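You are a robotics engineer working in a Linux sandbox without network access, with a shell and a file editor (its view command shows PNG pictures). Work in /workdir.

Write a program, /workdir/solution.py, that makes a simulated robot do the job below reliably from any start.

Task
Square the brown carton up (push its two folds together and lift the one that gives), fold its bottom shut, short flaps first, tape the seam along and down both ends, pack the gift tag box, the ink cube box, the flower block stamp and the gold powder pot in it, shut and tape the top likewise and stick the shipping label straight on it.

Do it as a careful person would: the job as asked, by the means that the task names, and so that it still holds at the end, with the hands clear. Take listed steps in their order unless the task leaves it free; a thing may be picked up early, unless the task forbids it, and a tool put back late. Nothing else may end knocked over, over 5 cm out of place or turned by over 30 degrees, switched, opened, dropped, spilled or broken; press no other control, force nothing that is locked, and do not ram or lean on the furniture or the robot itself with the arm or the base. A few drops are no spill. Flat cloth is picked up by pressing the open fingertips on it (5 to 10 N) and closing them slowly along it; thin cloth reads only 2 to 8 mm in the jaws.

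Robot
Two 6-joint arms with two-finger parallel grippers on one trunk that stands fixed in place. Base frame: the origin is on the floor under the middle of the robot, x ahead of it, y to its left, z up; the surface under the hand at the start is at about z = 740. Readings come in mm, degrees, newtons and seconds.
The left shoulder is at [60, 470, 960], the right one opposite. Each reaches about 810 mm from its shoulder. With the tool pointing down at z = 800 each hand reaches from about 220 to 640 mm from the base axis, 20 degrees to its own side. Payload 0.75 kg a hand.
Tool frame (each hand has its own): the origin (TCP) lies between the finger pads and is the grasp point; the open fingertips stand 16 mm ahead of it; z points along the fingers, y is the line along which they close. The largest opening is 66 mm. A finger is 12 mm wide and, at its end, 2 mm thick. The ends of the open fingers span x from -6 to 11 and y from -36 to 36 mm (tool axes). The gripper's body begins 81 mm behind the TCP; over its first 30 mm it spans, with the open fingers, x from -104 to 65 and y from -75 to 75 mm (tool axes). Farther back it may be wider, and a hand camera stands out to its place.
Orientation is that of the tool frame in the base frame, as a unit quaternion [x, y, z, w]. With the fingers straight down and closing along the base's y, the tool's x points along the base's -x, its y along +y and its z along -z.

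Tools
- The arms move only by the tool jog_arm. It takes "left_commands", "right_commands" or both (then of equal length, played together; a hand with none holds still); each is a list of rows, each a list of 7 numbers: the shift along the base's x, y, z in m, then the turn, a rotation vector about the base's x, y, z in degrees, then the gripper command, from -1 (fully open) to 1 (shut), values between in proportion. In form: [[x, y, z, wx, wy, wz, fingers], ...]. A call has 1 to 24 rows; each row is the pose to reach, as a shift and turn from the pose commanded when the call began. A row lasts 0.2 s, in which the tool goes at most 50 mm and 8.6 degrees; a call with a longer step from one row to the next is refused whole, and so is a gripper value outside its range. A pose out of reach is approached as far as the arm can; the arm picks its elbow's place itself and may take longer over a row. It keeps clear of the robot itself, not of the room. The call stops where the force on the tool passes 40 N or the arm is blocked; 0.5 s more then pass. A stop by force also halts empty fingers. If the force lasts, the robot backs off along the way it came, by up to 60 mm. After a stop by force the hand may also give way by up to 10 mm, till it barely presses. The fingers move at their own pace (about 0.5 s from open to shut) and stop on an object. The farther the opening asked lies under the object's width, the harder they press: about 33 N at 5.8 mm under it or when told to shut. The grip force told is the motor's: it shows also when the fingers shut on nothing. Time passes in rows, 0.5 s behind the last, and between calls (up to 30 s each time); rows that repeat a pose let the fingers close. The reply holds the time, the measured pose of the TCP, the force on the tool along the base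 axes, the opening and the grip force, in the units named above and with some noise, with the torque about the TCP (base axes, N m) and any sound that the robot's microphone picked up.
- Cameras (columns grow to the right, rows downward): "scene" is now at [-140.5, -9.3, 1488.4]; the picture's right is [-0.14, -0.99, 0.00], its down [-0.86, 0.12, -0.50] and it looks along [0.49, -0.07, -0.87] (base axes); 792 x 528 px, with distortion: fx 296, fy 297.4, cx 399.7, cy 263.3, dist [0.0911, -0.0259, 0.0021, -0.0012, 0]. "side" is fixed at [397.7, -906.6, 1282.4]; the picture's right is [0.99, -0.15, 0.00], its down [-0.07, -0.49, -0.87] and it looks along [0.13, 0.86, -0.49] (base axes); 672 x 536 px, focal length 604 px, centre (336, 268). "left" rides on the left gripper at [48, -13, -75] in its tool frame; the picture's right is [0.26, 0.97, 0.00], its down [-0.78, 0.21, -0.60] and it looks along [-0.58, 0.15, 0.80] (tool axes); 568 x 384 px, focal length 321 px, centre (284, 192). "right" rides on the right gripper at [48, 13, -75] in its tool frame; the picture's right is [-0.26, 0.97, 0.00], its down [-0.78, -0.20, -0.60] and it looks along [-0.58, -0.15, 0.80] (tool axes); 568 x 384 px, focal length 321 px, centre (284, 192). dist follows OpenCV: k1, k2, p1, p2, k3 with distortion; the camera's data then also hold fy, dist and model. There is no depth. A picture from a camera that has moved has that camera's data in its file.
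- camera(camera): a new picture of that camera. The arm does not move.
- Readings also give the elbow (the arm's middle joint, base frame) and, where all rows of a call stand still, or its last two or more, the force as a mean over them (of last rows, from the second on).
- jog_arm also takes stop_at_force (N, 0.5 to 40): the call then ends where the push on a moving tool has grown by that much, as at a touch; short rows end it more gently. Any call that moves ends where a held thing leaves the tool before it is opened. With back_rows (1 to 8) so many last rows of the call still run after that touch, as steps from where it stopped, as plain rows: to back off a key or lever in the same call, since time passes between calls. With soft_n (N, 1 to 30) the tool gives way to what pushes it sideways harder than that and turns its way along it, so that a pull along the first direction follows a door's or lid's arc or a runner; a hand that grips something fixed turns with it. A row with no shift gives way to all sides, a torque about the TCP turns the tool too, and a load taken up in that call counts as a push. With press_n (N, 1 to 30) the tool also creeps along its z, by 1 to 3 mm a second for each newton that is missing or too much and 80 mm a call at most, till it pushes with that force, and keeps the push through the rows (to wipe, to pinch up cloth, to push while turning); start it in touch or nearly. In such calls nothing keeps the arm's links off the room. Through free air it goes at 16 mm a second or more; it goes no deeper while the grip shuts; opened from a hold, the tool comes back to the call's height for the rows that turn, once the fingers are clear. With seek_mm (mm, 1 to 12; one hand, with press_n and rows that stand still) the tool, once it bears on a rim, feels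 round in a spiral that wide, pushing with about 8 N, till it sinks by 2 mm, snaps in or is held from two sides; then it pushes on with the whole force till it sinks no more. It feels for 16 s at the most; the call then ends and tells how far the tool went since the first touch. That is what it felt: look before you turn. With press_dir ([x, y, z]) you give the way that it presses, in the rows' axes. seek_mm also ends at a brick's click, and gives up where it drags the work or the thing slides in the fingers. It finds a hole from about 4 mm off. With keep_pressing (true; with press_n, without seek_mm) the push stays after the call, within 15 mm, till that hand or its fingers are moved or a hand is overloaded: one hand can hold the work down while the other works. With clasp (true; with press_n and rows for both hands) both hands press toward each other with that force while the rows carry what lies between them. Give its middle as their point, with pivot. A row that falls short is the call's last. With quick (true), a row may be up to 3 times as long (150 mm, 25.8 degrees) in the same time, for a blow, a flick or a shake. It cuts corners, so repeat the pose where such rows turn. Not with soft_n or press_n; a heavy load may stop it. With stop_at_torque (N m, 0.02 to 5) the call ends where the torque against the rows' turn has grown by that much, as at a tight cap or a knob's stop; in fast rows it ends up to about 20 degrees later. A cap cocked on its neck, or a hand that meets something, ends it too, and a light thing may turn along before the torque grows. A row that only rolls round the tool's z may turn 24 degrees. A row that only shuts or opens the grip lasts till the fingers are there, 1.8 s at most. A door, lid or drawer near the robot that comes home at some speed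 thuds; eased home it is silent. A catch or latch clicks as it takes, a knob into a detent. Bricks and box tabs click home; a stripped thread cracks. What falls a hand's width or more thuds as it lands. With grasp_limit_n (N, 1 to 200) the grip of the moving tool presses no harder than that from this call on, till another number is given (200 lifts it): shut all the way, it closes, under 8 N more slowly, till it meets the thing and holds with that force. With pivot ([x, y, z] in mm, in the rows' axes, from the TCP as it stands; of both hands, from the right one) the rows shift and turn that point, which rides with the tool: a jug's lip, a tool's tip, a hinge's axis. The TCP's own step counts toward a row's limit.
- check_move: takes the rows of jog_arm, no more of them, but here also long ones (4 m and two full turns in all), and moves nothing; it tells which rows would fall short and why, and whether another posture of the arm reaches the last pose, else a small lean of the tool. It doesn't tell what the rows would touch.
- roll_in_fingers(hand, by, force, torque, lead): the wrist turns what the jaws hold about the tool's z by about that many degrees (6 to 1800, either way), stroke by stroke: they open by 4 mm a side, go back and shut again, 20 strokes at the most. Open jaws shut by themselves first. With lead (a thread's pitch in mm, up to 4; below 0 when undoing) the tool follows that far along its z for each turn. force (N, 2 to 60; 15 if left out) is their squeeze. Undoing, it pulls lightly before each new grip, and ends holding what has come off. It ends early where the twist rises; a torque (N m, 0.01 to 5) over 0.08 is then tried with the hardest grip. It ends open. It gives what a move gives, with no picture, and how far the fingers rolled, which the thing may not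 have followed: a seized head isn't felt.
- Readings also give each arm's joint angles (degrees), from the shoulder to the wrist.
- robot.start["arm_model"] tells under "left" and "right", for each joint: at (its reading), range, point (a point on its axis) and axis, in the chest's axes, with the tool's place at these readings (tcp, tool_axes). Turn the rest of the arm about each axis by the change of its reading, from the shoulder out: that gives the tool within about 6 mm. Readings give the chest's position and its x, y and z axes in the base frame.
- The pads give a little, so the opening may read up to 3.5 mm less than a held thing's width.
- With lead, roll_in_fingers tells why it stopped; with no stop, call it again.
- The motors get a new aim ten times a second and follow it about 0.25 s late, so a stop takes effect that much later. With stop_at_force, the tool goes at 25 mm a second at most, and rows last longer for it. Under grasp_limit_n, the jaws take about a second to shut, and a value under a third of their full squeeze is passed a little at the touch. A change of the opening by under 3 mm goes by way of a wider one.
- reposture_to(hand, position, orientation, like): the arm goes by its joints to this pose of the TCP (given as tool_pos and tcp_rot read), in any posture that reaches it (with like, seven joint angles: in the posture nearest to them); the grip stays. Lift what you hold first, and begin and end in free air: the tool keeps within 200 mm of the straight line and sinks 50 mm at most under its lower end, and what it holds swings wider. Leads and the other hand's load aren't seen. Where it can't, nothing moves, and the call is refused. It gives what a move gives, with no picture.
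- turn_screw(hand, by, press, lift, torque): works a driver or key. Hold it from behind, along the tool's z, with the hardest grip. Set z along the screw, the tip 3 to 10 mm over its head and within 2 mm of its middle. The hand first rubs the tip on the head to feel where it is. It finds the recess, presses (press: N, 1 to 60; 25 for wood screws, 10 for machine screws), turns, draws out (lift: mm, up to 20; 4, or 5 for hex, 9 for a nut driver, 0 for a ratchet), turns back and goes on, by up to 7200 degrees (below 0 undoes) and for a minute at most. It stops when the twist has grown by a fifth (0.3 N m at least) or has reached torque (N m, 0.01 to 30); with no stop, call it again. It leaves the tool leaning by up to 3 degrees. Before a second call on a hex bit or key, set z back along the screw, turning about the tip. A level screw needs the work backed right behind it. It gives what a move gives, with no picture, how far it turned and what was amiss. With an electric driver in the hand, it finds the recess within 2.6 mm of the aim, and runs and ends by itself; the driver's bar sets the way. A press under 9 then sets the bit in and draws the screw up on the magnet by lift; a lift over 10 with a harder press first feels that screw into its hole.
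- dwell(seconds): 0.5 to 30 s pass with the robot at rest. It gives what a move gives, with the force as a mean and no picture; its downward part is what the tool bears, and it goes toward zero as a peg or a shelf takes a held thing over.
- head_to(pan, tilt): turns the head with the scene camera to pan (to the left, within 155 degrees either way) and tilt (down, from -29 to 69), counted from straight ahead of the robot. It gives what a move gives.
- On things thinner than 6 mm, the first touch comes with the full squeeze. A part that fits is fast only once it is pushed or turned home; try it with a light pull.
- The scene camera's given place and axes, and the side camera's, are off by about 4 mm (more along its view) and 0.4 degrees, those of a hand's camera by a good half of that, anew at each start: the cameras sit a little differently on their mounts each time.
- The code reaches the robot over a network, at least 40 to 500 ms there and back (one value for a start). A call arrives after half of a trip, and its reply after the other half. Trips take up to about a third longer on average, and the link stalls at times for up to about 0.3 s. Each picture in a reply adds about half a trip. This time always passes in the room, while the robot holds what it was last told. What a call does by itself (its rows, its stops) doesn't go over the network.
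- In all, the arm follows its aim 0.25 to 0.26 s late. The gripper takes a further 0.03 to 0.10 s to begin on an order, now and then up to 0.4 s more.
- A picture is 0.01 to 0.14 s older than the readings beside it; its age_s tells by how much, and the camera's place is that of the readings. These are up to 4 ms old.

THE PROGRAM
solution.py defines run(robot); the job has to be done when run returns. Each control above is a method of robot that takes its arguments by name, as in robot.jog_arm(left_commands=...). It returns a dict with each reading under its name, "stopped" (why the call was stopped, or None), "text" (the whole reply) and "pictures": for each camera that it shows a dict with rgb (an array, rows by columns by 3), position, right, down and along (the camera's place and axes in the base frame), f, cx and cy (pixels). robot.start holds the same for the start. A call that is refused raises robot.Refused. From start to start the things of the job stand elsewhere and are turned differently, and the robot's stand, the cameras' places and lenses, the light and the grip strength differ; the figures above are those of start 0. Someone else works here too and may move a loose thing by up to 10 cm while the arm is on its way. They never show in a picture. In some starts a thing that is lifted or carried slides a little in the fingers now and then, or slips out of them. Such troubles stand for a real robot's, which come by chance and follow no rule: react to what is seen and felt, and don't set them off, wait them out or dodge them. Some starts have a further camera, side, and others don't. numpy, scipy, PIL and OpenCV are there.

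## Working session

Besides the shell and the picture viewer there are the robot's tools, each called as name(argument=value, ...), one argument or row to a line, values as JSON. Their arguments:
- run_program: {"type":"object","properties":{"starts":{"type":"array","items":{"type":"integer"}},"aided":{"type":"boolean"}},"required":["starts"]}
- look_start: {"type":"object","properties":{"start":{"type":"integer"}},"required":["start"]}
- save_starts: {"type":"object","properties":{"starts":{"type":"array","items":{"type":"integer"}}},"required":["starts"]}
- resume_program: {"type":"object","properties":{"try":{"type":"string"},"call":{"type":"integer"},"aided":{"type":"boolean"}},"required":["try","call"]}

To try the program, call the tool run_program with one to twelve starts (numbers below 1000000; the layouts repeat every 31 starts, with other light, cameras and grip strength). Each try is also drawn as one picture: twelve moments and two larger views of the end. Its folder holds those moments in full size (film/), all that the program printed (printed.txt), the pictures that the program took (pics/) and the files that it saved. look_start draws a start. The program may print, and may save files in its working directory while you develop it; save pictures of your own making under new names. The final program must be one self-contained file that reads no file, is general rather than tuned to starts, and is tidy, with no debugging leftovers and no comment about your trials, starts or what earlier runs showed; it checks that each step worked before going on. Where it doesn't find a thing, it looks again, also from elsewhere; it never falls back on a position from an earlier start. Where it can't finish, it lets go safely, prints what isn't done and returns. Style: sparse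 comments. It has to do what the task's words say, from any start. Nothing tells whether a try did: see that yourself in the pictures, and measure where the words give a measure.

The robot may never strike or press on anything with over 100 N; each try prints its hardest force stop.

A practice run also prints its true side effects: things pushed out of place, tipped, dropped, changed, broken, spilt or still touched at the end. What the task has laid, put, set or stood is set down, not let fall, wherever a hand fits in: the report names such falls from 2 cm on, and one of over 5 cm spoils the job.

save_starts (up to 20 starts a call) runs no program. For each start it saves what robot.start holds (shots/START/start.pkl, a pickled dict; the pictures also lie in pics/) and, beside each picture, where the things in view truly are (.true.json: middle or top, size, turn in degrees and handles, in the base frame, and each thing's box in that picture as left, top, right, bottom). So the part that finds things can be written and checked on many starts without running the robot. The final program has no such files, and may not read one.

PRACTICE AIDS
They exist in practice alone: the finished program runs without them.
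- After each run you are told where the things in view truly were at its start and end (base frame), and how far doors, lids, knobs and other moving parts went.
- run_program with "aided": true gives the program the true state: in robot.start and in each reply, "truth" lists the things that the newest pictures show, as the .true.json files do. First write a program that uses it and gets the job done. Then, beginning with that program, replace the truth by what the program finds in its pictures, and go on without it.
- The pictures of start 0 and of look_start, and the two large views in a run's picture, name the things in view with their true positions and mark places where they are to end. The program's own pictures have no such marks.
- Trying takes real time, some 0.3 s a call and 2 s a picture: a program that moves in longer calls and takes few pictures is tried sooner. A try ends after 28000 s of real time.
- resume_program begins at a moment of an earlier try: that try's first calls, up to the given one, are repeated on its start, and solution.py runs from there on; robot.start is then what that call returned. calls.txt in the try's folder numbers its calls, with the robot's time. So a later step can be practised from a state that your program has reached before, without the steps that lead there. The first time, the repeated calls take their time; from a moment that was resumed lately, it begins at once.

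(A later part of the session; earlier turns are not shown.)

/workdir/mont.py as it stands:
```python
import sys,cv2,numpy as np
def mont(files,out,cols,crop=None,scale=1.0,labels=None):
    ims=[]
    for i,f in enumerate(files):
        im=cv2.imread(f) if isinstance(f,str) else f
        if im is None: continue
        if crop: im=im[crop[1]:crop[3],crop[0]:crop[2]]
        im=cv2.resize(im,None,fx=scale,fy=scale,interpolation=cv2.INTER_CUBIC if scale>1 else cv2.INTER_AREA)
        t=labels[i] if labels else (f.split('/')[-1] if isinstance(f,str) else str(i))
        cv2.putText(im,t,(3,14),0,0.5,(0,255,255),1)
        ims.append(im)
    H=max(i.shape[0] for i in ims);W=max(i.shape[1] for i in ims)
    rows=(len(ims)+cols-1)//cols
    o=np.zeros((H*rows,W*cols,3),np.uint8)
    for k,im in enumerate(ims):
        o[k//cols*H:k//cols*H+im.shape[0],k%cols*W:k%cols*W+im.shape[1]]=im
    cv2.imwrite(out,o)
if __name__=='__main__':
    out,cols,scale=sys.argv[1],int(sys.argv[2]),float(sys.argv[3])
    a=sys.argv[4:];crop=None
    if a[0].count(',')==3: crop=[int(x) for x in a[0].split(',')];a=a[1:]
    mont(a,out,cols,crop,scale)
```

View /workdir/v/a.png

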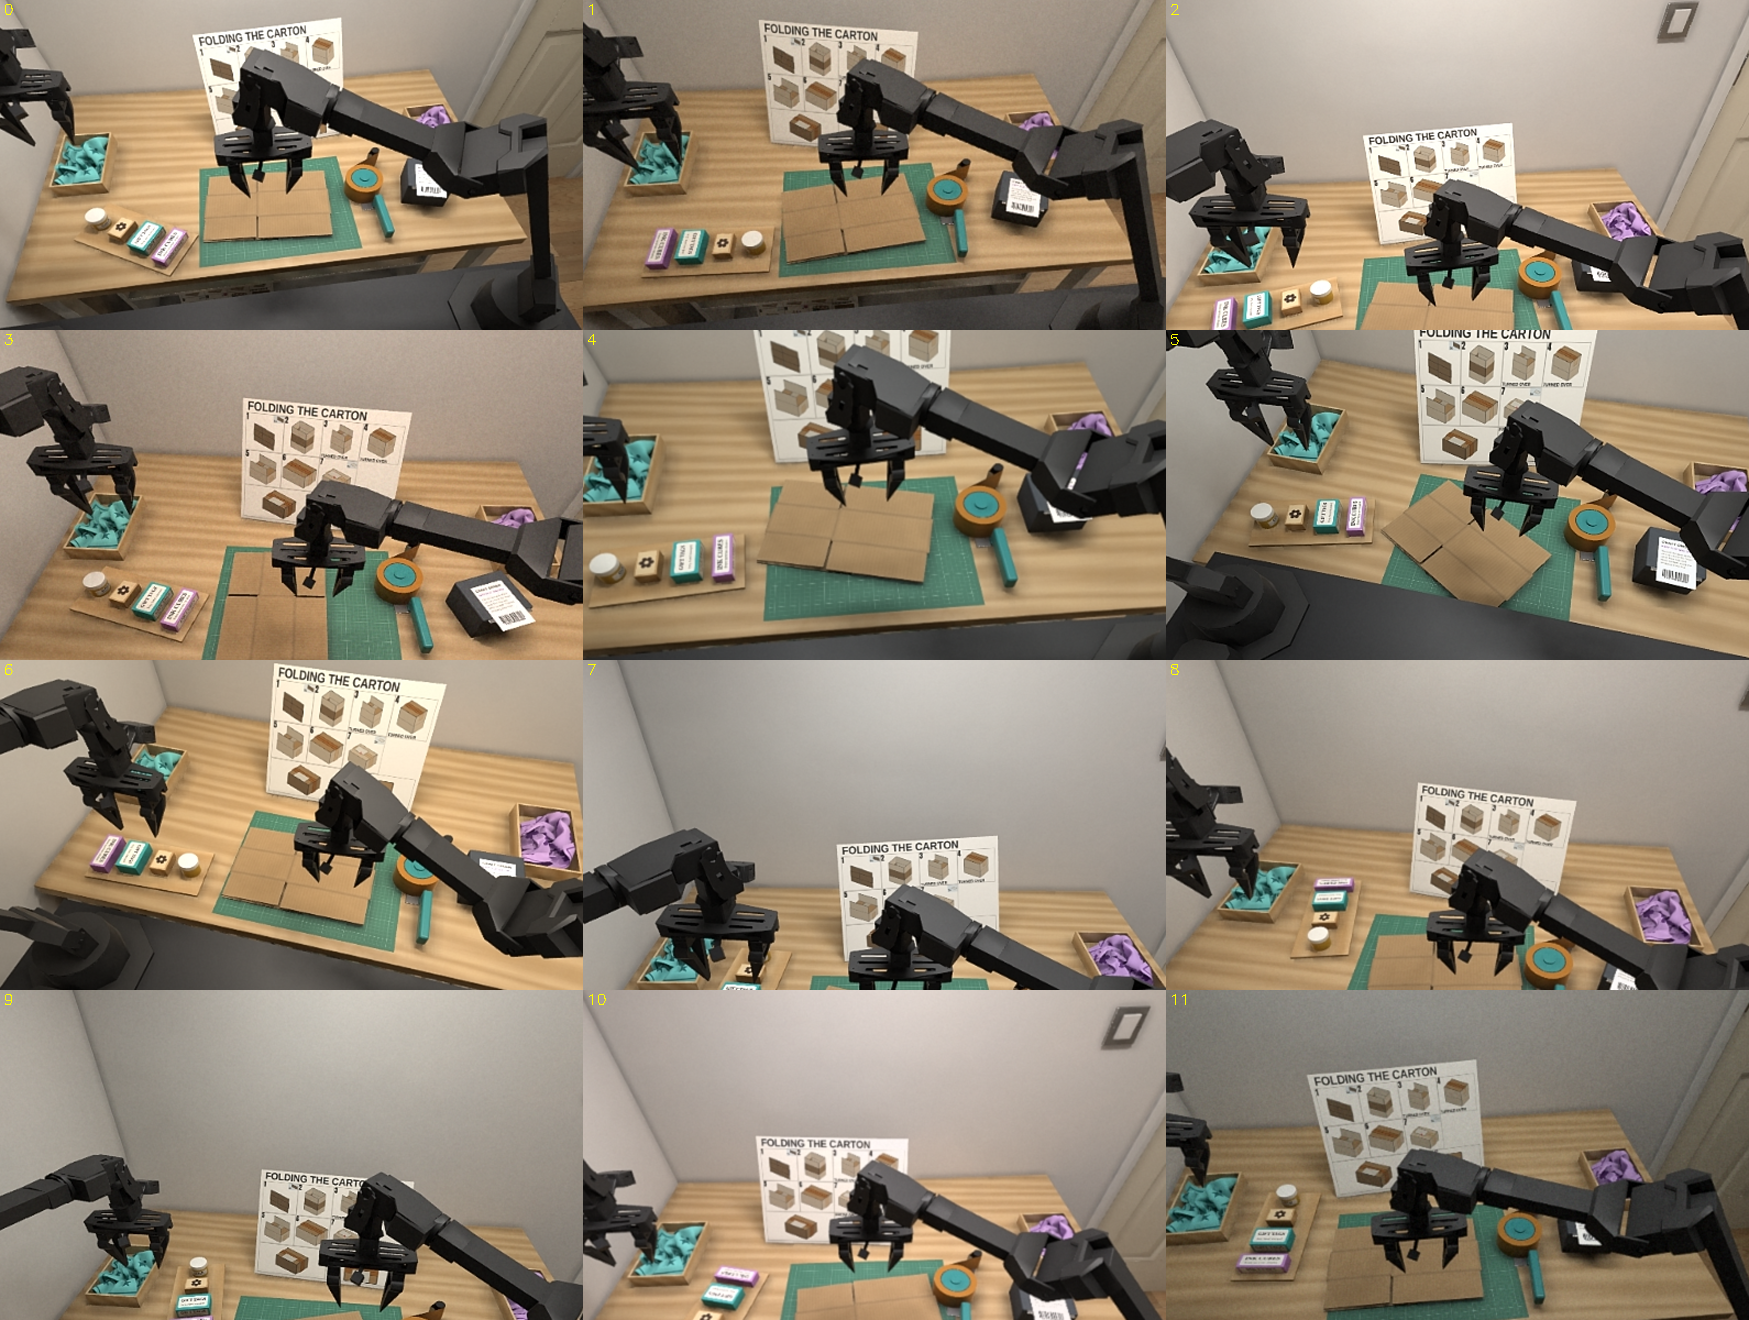

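View /workdir/v/b.png

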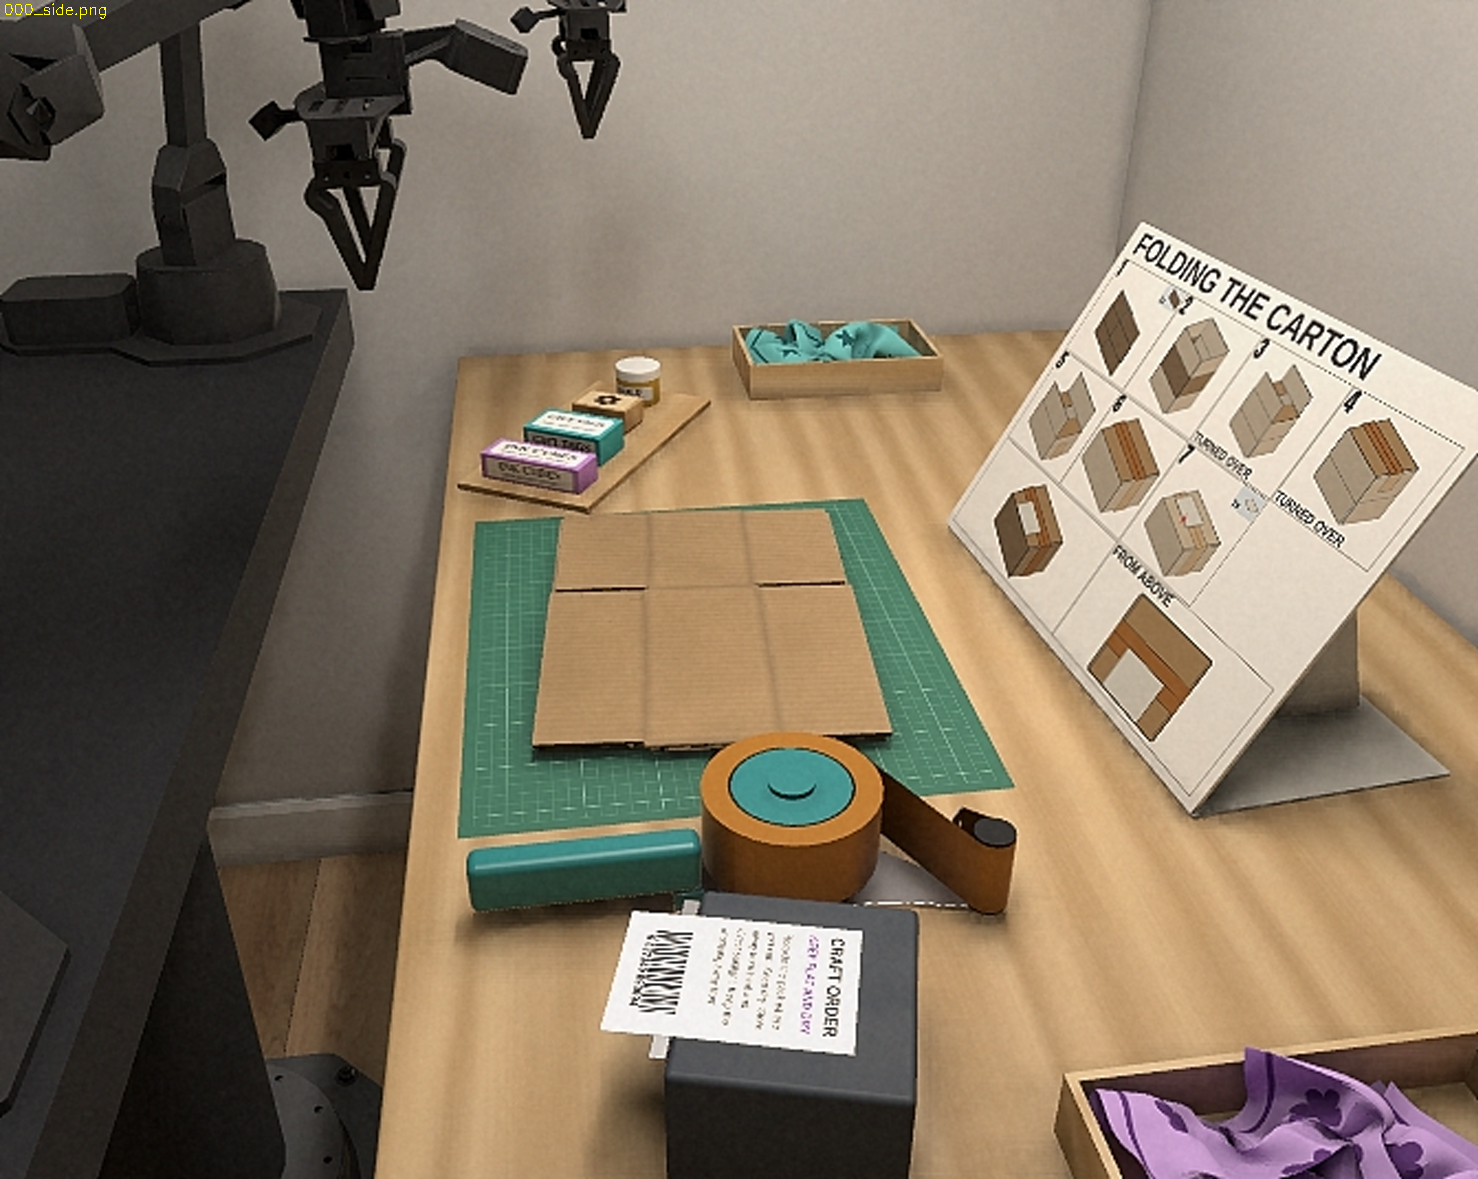

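```bash
cd /workdir; python3 -c "
from mont import *
ids=[3,5,7,12,14,17,20,25,26,30,9,8]
mont([f'shots/{i}/pics/000_side.png' for i in ids],'v/a.png',3,(60,120,672,536),0.95,[str(i) for i in ids])
"
python3 - <<'E'
import json,os,pickle
names=set()
for i in range(31):
    T={}
    for c in ['scene','side','left','right']:
        f=f'shots/{i}/pics/000_{c}.true.json'
        if os.path.exists(f):
            for t in json.load(open(f))['things']: T[t['name']]=t
    names|=set(T)
    s=pickle.load(open(f'shots/{i}/start.pkl','rb'))
    p=s['pictures']['scene']
    print(i,{k:v for k,v in T.get('teal tape gun',{}).items() if k not in('name','box')},p['position'],p['f'],p['rgb'].shape,s['head pan, tilt'], s['chest position'])
print(names)
E
```

```text
0 {} [-140.5   -9.3 1488.4] 296.0 (528, 792, 3) [-8.0, 60.1] [-0.1, -0.1, 960.1]
1 {} [-138.2   -7.2 1490.4] 321.0 (528, 792, 3) [-6.0, 58.3] [0.2, 0.1, 959.8]
2 {} [-124.3   -8.2 1509.8] 361.4 (528, 792, 3) [-5.6, 43.9] [0.1, -0.1, 960.1]
3 {'centre': [419.0, -223.0, 769.0], 'size': [307.0, 125.0, 58.0], 'yaw': 5.0, 'tilt': 0, 'foot_top_z': [740.0, 798.0], 'handles': [[327.0, -248.0, 769.0]]} [-133.     4.3 1496.2] 341.1 (528, 792, 3) [3.3, 53.8] [0.2, -0.0, 960.0]
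4 {} [-138.8   -5.3 1489.7] 389.0 (528, 792, 3) [-4.4, 59.0] [0.0, 0.2, 960.0]
5 {} [-144.6   13.  1485.1] 327.0 (528, 792, 3) [11.8, 63.0] [-0.0, -0.0, 959.9]
6 {'centre': [450.0, -140.0, 769.0], 'size': [307.0, 125.0, 58.0], 'yaw': 0.0, 'tilt': 0, 'foot_top_z': [740.0, 798.0], 'handles': [[356.0, -157.0, 769.0]]} [-141.5   16.5 1488.8] 328.3 (528, 792, 3) [14.2, 59.8] [0.0, -0.1, 960.2]
7 {} [-119.4    1.6 1519.4] 395.4 (528, 792, 3) [1.1, 37.5] [-0.0, 0.0, 959.9]
8 {'centre': [433.0, -136.0, 769.0], 'size': [307.0, 125.0, 58.0], 'yaw': -4.0, 'tilt': 0, 'foot_top_z': [740.0, 798.0], 'handles': [[338.0, -147.0, 769.0]]} [-126.5    8.8 1506.2] 351.7 (528, 792, 3) [6.2, 46.4] [-0.1, -0.1, 960.0]
9 {'centre': [457.0, -230.0, 769.0], 'size': [307.0, 125.0, 58.0], 'yaw': -4.0, 'tilt': 0, 'foot_top_z': [740.0, 798.0], 'handles': [[362.0, -241.0, 769.0]]} [-121.2    7.4 1515.7] 350.2 (528, 792, 3) [4.9, 39.9] [0.0, 0.1, 959.9]
10 {'centre': [419.0, -214.0, 769.0], 'size': [307.0, 125.0, 58.0], 'yaw': -10.0, 'tilt': 0, 'foot_top_z': [740.0, 798.0], 'handles': [[324.0, -215.0, 769.0]]} [-126.3   -3.  1505.7] 324.2 (528, 792, 3) [-2.1, 46.7] [0.1, 0.1, 960.0]
11 {} [-131.8   -8.5 1498.3] 353.4 (528, 792, 3) [-6.4, 52.2] [-0.0, -0.0, 959.8]
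12 {} [-1.3970e+02  1.3000e+00  1.4885e+03] 311.4 (528, 792, 3) [1.1, 59.9] [0.1, -0.1, 959.9]
13 {'centre': [421.0, -220.0, 769.0], 'size': [307.0, 125.0, 58.0], 'yaw': -2.0, 'tilt': 0, 'foot_top_z': [740.0, 798.0], 'handles': [[327.0, -234.0, 769.0]]} [-132.9    5.2 1496.5] 372.0 (528, 792, 3) [4.1, 53.6] [0.0, -0.0, 960.1]
14 {} [-124.7    5.9 1508.8] 353.8 (528, 792, 3) [4.0, 44.5] [-0.2, 0.1, 960.0]
15 {} [-139.3    3.3 1489. ] 373.9 (528, 792, 3) [2.8, 59.5] [-0.1, 0.1, 959.9]
16 {} [-131.4   12.  1499.5] 355.7 (528, 792, 3) [9.0, 51.2] [-0.0, -0.1, 960.0]
17 {} [-135.4  -13.6 1494.6] 319.4 (528, 792, 3) [-10.8, 55.0] [-0.1, 0.0, 960.2]
18 {'centre': [470.0, -274.0, 769.0], 'size': [307.0, 125.0, 58.0], 'yaw': 7.0, 'tilt': 0, 'foot_top_z': [740.0, 798.0], 'handles': [[379.0, -303.0, 769.0]]} [-119.7    6.6 1519.3] 322.5 (528, 792, 3) [4.3, 37.5] [0.1, 0.1, 960.0]
19 {'centre': [440.0, -131.0, 769.0], 'size': [307.0, 125.0, 58.0], 'yaw': -2.0, 'tilt': 0, 'foot_top_z': [740.0, 798.0], 'handles': [[345.0, -145.0, 769.0]]} [-128.5    5.  1502.5] 392.1 (528, 792, 3) [3.6, 49.1] [0.1, -0.0, 960.1]
20 {} [-121.7    5.3 1514.3] 373.7 (528, 792, 3) [3.6, 40.8] [0.1, 0.1, 960.0]
21 {} [-138.9    9.1 1490. ] 313.1 (528, 792, 3) [7.6, 58.7] [0.2, -0.0, 959.9]
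22 {} [-1.2330e+02 -1.4000e+00  1.5109e+03] 382.2 (528, 792, 3) [-1.0, 43.1] [0.0, 0.0, 960.1]
23 {'centre': [416.0, -173.0, 769.0], 'size': [307.0, 125.0, 58.0], 'yaw': 4.0, 'tilt': 0, 'foot_top_z': [740.0, 798.0], 'handles': [[324.0, -196.0, 769.0]]} [-127.    11.  1505.8] 397.7 (528, 792, 3) [7.8, 46.7] [-0.0, 0.0, 960.0]
24 {} [-123.6  -10.1 1511.4] 346.5 (528, 792, 3) [-7.0, 42.8] [-0.1, -0.0, 960.0]
25 {'centre': [432.0, -177.0, 769.0], 'size': [307.0, 125.0, 58.0], 'yaw': -7.0, 'tilt': 0, 'foot_top_z': [740.0, 798.0], 'handles': [[337.0, -183.0, 769.0]]} [-126.8   -3.3 1504.8] 379.9 (528, 792, 3) [-2.3, 47.3] [-0.1, 0.1, 960.1]
26 {} [-1.3570e+02  1.3000e+00  1.4929e+03] 373.4 (528, 792, 3) [1.1, 56.3] [-0.1, 0.1, 959.9]
27 {'centre': [475.0, -125.0, 769.0], 'size': [307.0, 125.0, 58.0], 'yaw': 6.0, 'tilt': 0, 'foot_top_z': [740.0, 798.0], 'handles': [[384.0, -153.0, 769.0]]} [-125.7   -2.8 1506.8] 284.6 (528, 792, 3) [-2.0, 46.0] [0.2, -0.1, 960.0]
28 {} [-1.2980e+02  1.2000e+00  1.5003e+03] 331.3 (528, 792, 3) [0.9, 50.6] [-0.3, -0.0, 960.1]
29 {} [-138.4   -2.  1489.5] 323.5 (528, 792, 3) [-1.7, 58.9] [-0.0, -0.1, 960.1]
30 {'centre': [446.0, -157.0, 769.0], 'size': [307.0, 125.0, 58.0], 'yaw': -4.0, 'tilt': 0, 'foot_top_z': [740.0, 798.0], 'handles': [[352.0, -167.0, 769.0]]} [-138.5   20.7 1493.2] 380.6 (528, 792, 3) [16.7, 56.1] [-0.0, 0.1, 960.1]
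{'brown carton back top flap', 'brown carton back bottom flap', 'brown carton inside', 'order board', 'flower block stamp', 'brown carton', 'brown carton right bottom flap', 'teal tape gun', 'brown carton left top flap', 'gift tag box', 'brown carton right top flap', 'brown carton back wall', 'ink cube box', 'brown carton left bottom flap', 'brown carton front top flap', 'brown carton right wall', 'brown carton front bottom flap', 'gold powder pot', 'brown carton left wall', 'shipping label'}
```

View /workdir/v/a.png

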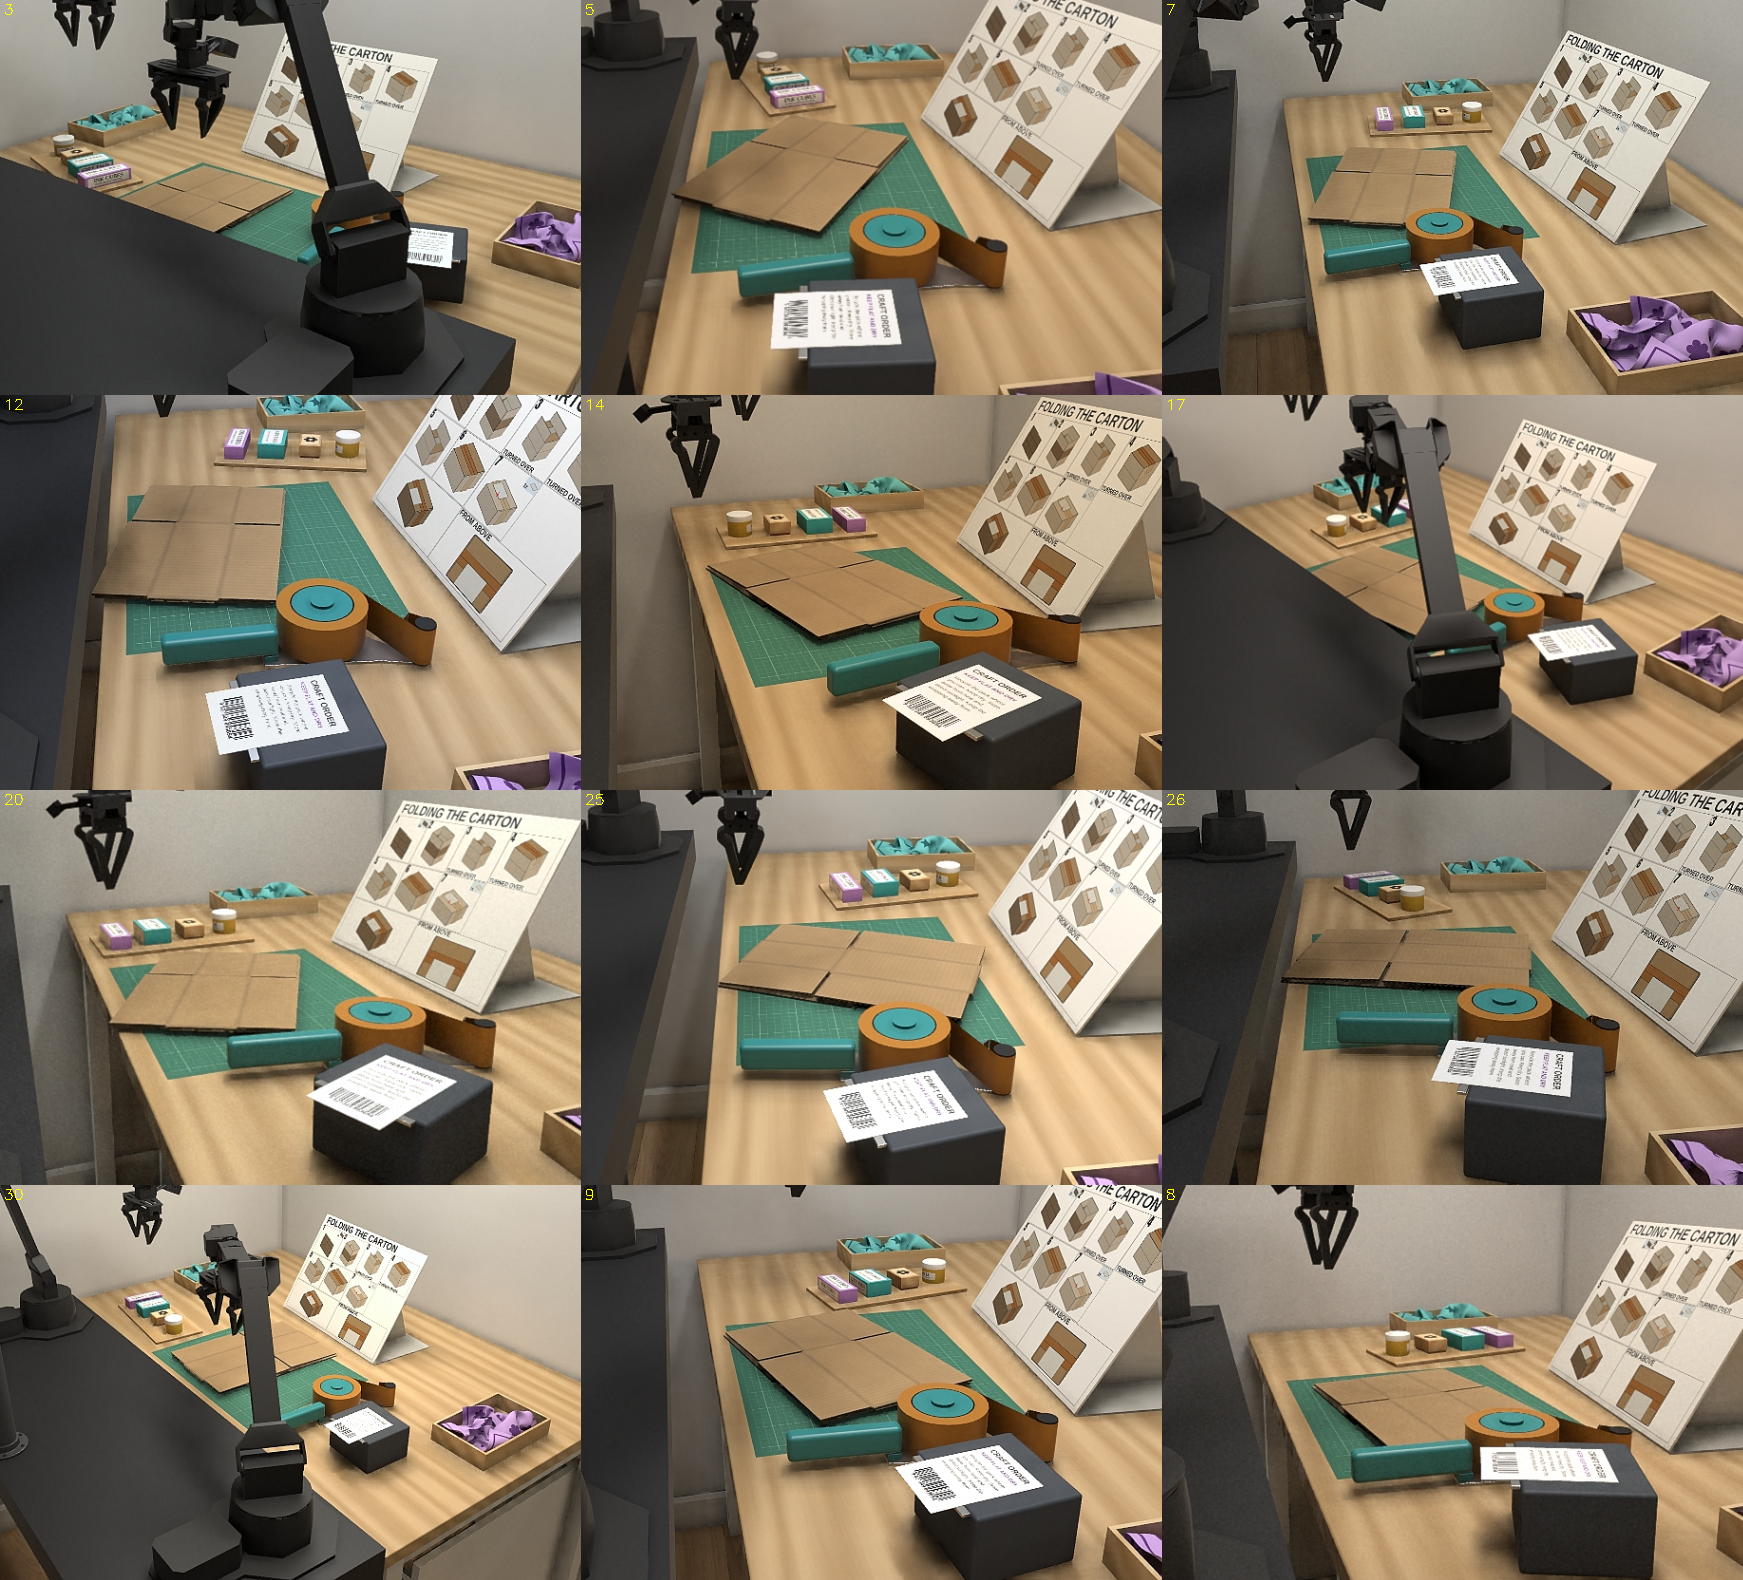

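```bash
cd /workdir; mkdir -p dev; cat > dev/lib0.py <<'E'
import numpy as np, cv2, json, pickle, time
from scipy.spatial.transform import Rotation as Rot
A=np.array
def unit(v):
    v=A(v,float); return v/np.linalg.norm(v)
def frame(z,y):
    z=unit(z); y=A(y,float); y=unit(y-z*(y@z)); return np.column_stack([np.cross(y,z),y,z])
def rv(v): return Rot.from_rotvec(v,degrees=True).as_matrix()
def logr(R): return Rot.from_matrix(R).as_rotvec(degrees=True)
DOWN=frame([0,0,-1],[0,1,0])
class Bot:
    def __init__(s,robot):
        s.r=robot; s.last=robot.start; s.grip={'left':-1,'right':-1}; s.n=0; s.log=[]
    def pose(s,h):
        return A(s.last[h+'_tool_pos'],float),Rot.from_quat(s.last[h+'_tcp_rot']).as_matrix()
    def keep(s,rep):
        s.last={**s.last,**rep}; s.log.append({k:v for k,v in rep.items() if k!='pictures'}); return rep
    def go(s,h,p,R=None,g=None,v=40,w=7,**kw):
        p0,R0=s.pose(h)
        if R is None: R=R0
        if g is not None: s.grip[h]=g
        d=A(p,float)-p0; r=logr(R@R0.T)
        n=int(max(1,np.ceil(np.linalg.norm(d)/v),np.ceil(np.linalg.norm(r)/w)))
        done=0
        while done<n:
            k=min(24,n-done)
            rows=[[*(d*(i+1)/n/1000),*(r*(i+1)/n),s.grip[h]] for i in range(k)]
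            rep=s.keep(s.r.jog_arm(**{h+'_commands':[[float(x) for x in q] for q in rows]},**kw)); done+=k
            if rep['stopped']: print('stopped',rep['stopped']); break
        return rep
    def pic(s,c,name=None):
        rep=s.keep(s.r.camera(camera=c)); p=rep['pictures'][c]
        if name: pickle.dump((p,{k:v for k,v in s.last.items() if k!='pictures'}),open(name+'.pkl','wb')); cv2.imwrite(name+'.png',p['rgb'][:,:,::-1])
        return p
E
cat > dev/e1.py <<'E'
def run(robot):
    b=Bot(robot)
    print([x for x in dir(robot) if not x.startswith('_')])
    t=time.time()
    rep=b.go('right',[400,-500,1100],DOWN); print(rep['text']); print(rep.keys(), rep['pictures'].keys(),time.time()-t)
    rep=b.go('left',[400,500,1100],DOWN)
    print(b.keep(robot.head_to(pan=0,tilt=50))['text'])
    b.pic('scene','s0')
    print(json.dumps(b.last.get('truth')))
    b.go('right',[420,-280,930],DOWN); b.pic('right','g0')
    b.go('right',[530,-280,880],DOWN); b.pic('right','g1')
    b.go('right',[600,-280,850],DOWN); b.pic('right','g2')
    b.go('right',[600,-280,950],DOWN)
    b.go('right',[560,-130,880],rv([0,0,-90])@rv([0,-10,0])@DOWN); b.pic('right','g3')
    b.go('right',[560,-130,830],rv([0,0,-90])@rv([0,-10,0])@DOWN); b.pic('right','g4')
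    b.pic('side','sd')
    b.go('right',[560,-130,980],DOWN)
    b.go('right',[570,-30,950],rv([0,-70,0])@DOWN); b.pic('right','i0')
    b.go('right',[620,-30,880],rv([0,-70,0])@DOWN); b.pic('right','i1')
    b.go('right',[500,-30,1000],DOWN);
    print(b.last['text'])
    print(time.time()-t)
E
cat dev/lib0.py dev/e1.py > solution.py
```

```text
(no output)
```

run_program(
  starts=[0],
  aided=true,
)

```text
start 0: the program ran to its end; ended at 25 s after 22 calls; force stops 0; side effects: none; picture: runs/004_start0/film.png
truly, at the start (base frame, mm): brown carton middle [510.0, 61.0, 742.0], turned -95.0 degrees; gift tag box middle [416.0, 313.0, 763.0], turned -30.0 degrees; brown carton inside top [470.0, 65.0, 818.0], turned -95.0 degrees; ink cube box middle [381.0, 253.0, 761.0], turned -30.0 degrees; flower block stamp middle [453.0, 377.0, 761.0], turned -30.0 degrees; gold powder pot middle [489.0, 439.0, 768.0], turned -30.0 degrees; shipping label middle [464.0, -466.0, 815.0], turned -106.0 degrees; order board middle [435.0, 346.0, 744.0], turned -30.0 degrees; brown carton back bottom flap middle [414.0, -81.0, 751.0], turned to 0.0 degrees (shut 90.0, open 0.0); brown carton right bottom flap middle [415.0, -111.0, 744.0], turned to -0.0 degrees (shut 90.0, open 0.0); brown carton front bottom flap middle [426.0, 68.0, 742.0], turned to 0.0 degrees (shut 90.0, open 0.0); brown carton left bottom flap middle [433.0, 98.0, 748.0], turned to 0.0 degrees (shut 90.0, open 0.0); brown carton back wall middle [497.0, -88.0, 751.0], turned to 178.0 degrees (shut 90.0, open 0.0); brown carton right wall middle [495.0, -118.0, 744.0], turned to 2.0 degrees (shut 90.0, open 0.0); brown carton left wall middle [512.0, 91.0, 748.0],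 turned to 2.0 degrees (shut 90.0, open 0.0); brown carton back top flap middle [581.0, -95.0, 751.0], turned to 0.0 degrees (shut 90.0, open 0.0)
truly, at the end (base frame, mm): brown carton middle [510.0, 61.0, 742.0], turned -95.0 degrees; gift tag box middle [416.0, 313.0, 763.0], turned -30.0 degrees; brown carton inside top [470.0, 65.0, 818.0], turned -95.0 degrees; ink cube box middle [381.0, 253.0, 761.0], turned -30.0 degrees; flower block stamp middle [453.0, 377.0, 761.0], turned -30.0 degrees; gold powder pot middle [489.0, 439.0, 768.0], turned -30.0 degrees; shipping label middle [464.0, -466.0, 815.0], turned -106.0 degrees; brown carton back top flap middle [581.0, -95.0, 751.0], turned to 0.0 degrees (shut 90.0, open 0.0); brown carton back wall middle [497.0, -88.0, 751.0], turned to 178.0 degrees (shut 90.0, open 0.0); brown carton front top flap middle [593.0, 54.0, 742.0], turned to 0.0 degrees (shut 90.0, open 0.0); brown carton left top flap middle [592.0, 85.0, 748.0], turned to 0.0 degrees (shut 90.0, open 0.0); brown carton right top flap middle [575.0, -125.0, 744.0], turned to -0.0 degrees (shut 90.0, open 0.0); brown carton left wall middle [512.0, 91.0, 748.0], turned to 2.0 degrees (shut 90.0, open 0.0); brown carton right wall middle [495.0, -118.0, 744.0], turned to 2.0 degrees (shut 90.0, open 0.0); brown carton back bottom flap middle [414.0, -81.0, 751.0], turned to 0.0 degrees (shut 90.0, open 0.0); brown carton front bottom flap middle [426.0, 68.0, 742.0], turned to 0.0 degrees (shut 90.0, open 0.0)
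truly, parts that move: brown carton back bottom flap turns from 90 (shut) to 0 (open) degrees: 0 at the start, 0 to 0 on the way, 0 at the end; brown carton right bottom flap turns from 90 (shut) to 0 (open) degrees: -0 at the start, -0 to -0 on the way, -0 at the end; brown carton front bottom flap turns from 90 (shut) to 0 (open) degrees: 0 at the start, 0 to 0 on the way, 0 at the end; brown carton left bottom flap turns from 90 (shut) to 0 (open) degrees: 0 at the start, 0 to 0 on the way, 0 at the end; brown carton back wall turns from 90 (shut) to 0 (open) degrees: 178 at the start, 178 to 178 on the way, 178 at the end; brown carton right wall turns from 90 (shut) to 0 (open) degrees: 2 at the start, 2 to 2 on the way, 2 at the end; brown carton left wall turns from 90 (shut) to 0 (open) degrees: 2 at the start, 2 to 2 on the way, 2 at the end; brown carton back top flap turns from 90 (shut) to 0 (open) degrees: 0 at the start, 0 to 0 on the way, 0 at the end
, -0.1, 960.1]
chest axes: [[1.0, 0.0, 0.0], [0.0, 1.0, 0.0], [0.0, 0.0, 1.0]]
head pan, tilt: [-0.1, 50.0]
[{"name": "brown carton", "centre": [510.0, 61.0, 742.0], "size": [210.0, 91.0, 4.0], "yaw": -95.0, "tilt": 0, "foot_top_z": [740.0, 743.0]}, {"name": "gift tag box", "centre": [416.0, 313.0, 763.0], "size": [84.0, 52.0, 30.0], "yaw": -30.0, "tilt": 0, "foot_top_z": [748.0, 778.0]}, {"name": "brown carton inside", "top": [470.0, 65.0, 818.0], "size": [198.0, 138.0], "yaw": -95.0}, {"name": "ink cube box", "centre": [381.0, 253.0, 761.0], "size": [104.0, 38.0, 26.0], "yaw": -30.0, "tilt": 0, "foot_top_z": [748.0, 774.0]}, {"name": "flower block stamp", "centre": [453.0, 377.0, 761.0], "size": [62.0, 42.0, 27.0], "yaw": -30.0, "tilt": 0, "foot_top_z": [748.0, 775.0]}, {"name": "gold powder pot", "centre":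 [489.0, 439.0, 768.0], "size": [48.0, 48.0, 41.0], "yaw": -30.0, "tilt": 0, "foot_top_z": [748.0, 789.0]}, {"name": "shipping label", "centre": [464.0, -466.0, 815.0], "size": [76.0, 114.0, 0.0], "yaw": -106.0, "tilt": 0, "foot_top_z": [814.0, 816.0]}, {"name": "label feeder", "centre": [489.0, -473.0, 777.0], "size": [120.0, 118.0, 75.0], "yaw": -106.0, "tilt": 0, "foot_top_z": [740.0, 815.0]}, {"name": "order board", "centre": [435.0, 346.0, 744.0], "size": [140.0, 290.0, 8.0], "yaw": -30.0, "tilt": 0, "foot_top_z": [740.0, 748.0]}, {"name": "teal tape gun", "centre": [485.0, -309.0, 769.0], "size": [307.0, 125.0, 58.0], "yaw": 0.0, "tilt": 0, "foot_top_z": [740.0, 798.0], "handles": [[392.0, -327.0, 769.0]]}]
t: 25.3
left_tool_pos: [401.9, 499.7, 1098.3]
left_tcp_rot: [-0.002, 1.0, -0.004, -0.006]
left_contact_force: [3.8, -0.2, 0.0]
left_ft_torque: [-0.02, -0.11, 0.06]
left_gripper_width: 66.0
left_finger_force: 0.1
left_joint angles: [-5.3, -2.2, 0.0, 85.3, 0.5, 97.7, -5.1]
left_elbow: [107.8, 474.0, 1262.0]
right_tool_pos: [557.3, -28.0, 945.3]
right_tcp_rot: [0.001, 0.956, -0.003, 0.295]
right_contact_force: [-1.5, -0.9, 0.5]
right_ft_torque: [-0.05, -0.1, -0.01]
right_gripper_width: 66.0
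right_finger_force: 0.0
right_joint angles: [49.0, 63.0, 0.0, 14.0, -25.7, 80.2, 48.3]
right_elbow: [253.2, -247.8, 1043.1]
right hand out of reach, approached as far as the arm can: row 6 (row 6: the arm is stretched; short by 4.0 mm and 2.0 degrees)
right joints allow a turn about the tool's z of: [120.0, -220.0]
chest position: [-0.1, -0.1, 960.1]
chest axes: [[1.0, 0.0, 0.0], [0.0, 1.0, 0.0], [0.0, 0.0, 1.0]]
head pan, tilt: [-0.1, 50.0]
34.94225525856018
```

```bash
cd /workdir; ls runs/004_start0 runs/004_start0/*/; head -c 2500 runs/004_start0/printed.txt; cat runs/004_start0/calls.txt | cut -c1-200 | head -30; R=runs/004_start0; python3 mont.py v/a.png 3 1.1 $R/g0.png $R/g1.png $R/g2.png $R/g3.png $R/g4.png $R/sd.png $R/i0.png $R/i1.png
```

```text
runs/004_start0:
calls.txt
film
film.png
g0.pkl
g0.png
g1.pkl
g1.png
g2.pkl
g2.png
g3.pkl
g3.png
g4.pkl
g4.png
i0.pkl
i0.png
i1.pkl
i1.png
pics
printed.txt
s0.pkl
s0.png
sd.pkl
sd.png
solution.py

runs/004_start0/film/:
00_0s.png
01_6s.png
02_6s.png
03_6s.png
04_6s.png
05_12s.png
06_12s.png
07_17s.png
08_17s.png
09_23s.png
10_23s.png
11_25s.png

runs/004_start0/pics/:
000_left.json
000_left.png
000_right.json
000_right.png
000_scene.json
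000_scene.png
000_side.json
000_side.png
005_scene.json
005_scene.png
007_right.json
007_right.png
009_right.json
009_right.png
012_right.json
012_right.png
015_right.json
015_right.png
018_right.json
018_right.png
019_side.json
019_side.png
022_right.json
022_right.png
025_right.json
025_right.png
['Refused', 'start']
t: 3.2
left_tool_pos: [447.1, 372.8, 1058.4]
left_tcp_rot: [0.001, 1.0, 0.003, -0.006]
left_contact_force: [-1.6, -1.1, -1.1]
left_ft_torque: [-0.04, -0.08, 0.03]
left_gripper_width: 66.0
left_finger_force: 0.0
left_joint angles: [14.1, 8.3, 0.0, 79.9, -0.1, 92.6, 14.0]
left_elbow: [158.9, 444.9, 1248.1]
right_tool_pos: [397.6, -499.2, 1107.1]
right_tcp_rot: [0.001, 1.0, 0.009, 0.0]
right_contact_force: [-9.2, 1.5, -6.8]
right_ft_torque: [-0.05, -0.17, -0.02]
right_gripper_width: 66.0
right_finger_force: 0.1
right_joint angles: [-5.5, -3.2, 0.0, 84.9, 1.1, 98.5, -5.3]
right_elbow: [101.9, -473.9, 1263.1]
right joints allow a turn about the tool's z of: [180.0, -170.0]
chest position: [-0.1, -0.1, 960.1]
chest axes: [[1.0, 0.0, 0.0], [0.0, 1.0, 0.0], [0.0, 0.0, 1.0]]
head pan, tilt: [-8.0, 60.1]
dict_keys(['stopped', 'text', 't', 'left_tool_pos', 'left_tcp_rot', 'left_contact_force', 'left_ft_torque', 'left_gripper_width', 'left_finger_force', 'left_joint angles', 'left_elbow', 'right_tool_pos', 'right_tcp_rot', 'right_contact_force', 'right_ft_torque', 'right_gripper_width', 'right_finger_force', 'right_joint angles', 'right_elbow', "right joints allow a turn about the tool's z of", 'chest position', 'chest axes', 'head pan, tilt', 'truth', 'pictures']) dict_keys([]) 3.096994638442993
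t: 6.0
left_tool_pos: [404.3, 499.8, 1097.2]
left_tcp_rot: [-0.001, 1.0, -0.004, -0.006]
left_contact_force: [9.1, 0.4, 3.3]
left_ft_torque: [0.08, -0.22, 0.03]
left_gripper_width: 66.0
left_finger_force: 0.0
left_joint angles: [-5.2, -1.8, 0.0, 85.0, 0.4, 97.5, -5.1]
left_elbow: [110.1, 474.8, 1262.1]
right_tool_pos: [398.0, -500.5, 1107.7]
right_tcp_rot: [0.002, 1.0, 0.01, 0.001]
right_contact_force: [-6.7, 0.5, -4.9]
right_ft_torque: [-0.09, -0.14, 0.01]
right_gripper_width: 66.0
right_finger_force: 0.1
right_joint angles: [-5.8, -3.1, 0.0, 84.6, 1.1, 98.6, -5.5]
right_elbow: [103.1, -474.1, 1262.9]
chest position: [-0.1, -0.1, 960.1]
chest axes: [[1.0, 0.0, 0.0], [0.0, 1.0, 0.0], [0.0, 0.0, 1.0]]
head pan, tilt: [-0.1, 50.0]
[{"name": "brown carton", "centre": [510.0, 61.0, 742.0], "size": [210.0, 91.0, 4.0], "yaw": -95.0, "tilt": 0, "foot_top_z": [740.0, 743.0]}, {"name": "gift tag box", "centre": [416.0, 313.0, 763.0], "size": [84.0, 52.0, 30.0], "yaw": -30.0, "tilt": 0, "foot_top_z": [748.0, 778.0]}, {"name": "brown carton inside", "top": [470.0, 65.0, 818.0], "size": [198.0, 138.0], "yaw": -95.0}, {"name": "ink cube box", "centre": [381.0, 253.0, 1 3.2 s jog_arm
2 4.7 s jog_arm
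3 6.0 s head_to
4 6.2 s camera
5 8.6 s jog_arm
6 8.7 s camera
7 10.3 s jog_arm
8 10.5 s camera
9 11.9 s jog_arm
10 12.2 s camera
11 13.5 s jog_arm
12 15.7 s jog_arm
13 15.9 s camera
14 17.1 s jog_arm
15 17.3 s camera
16 17.5 s camera
17 18.5 s jog_arm
18 21.6 s jog_arm
19 21.8 s camera
20 23.1 s jog_arm
21 23.3 s camera
22 25.3 s jog_arm
```

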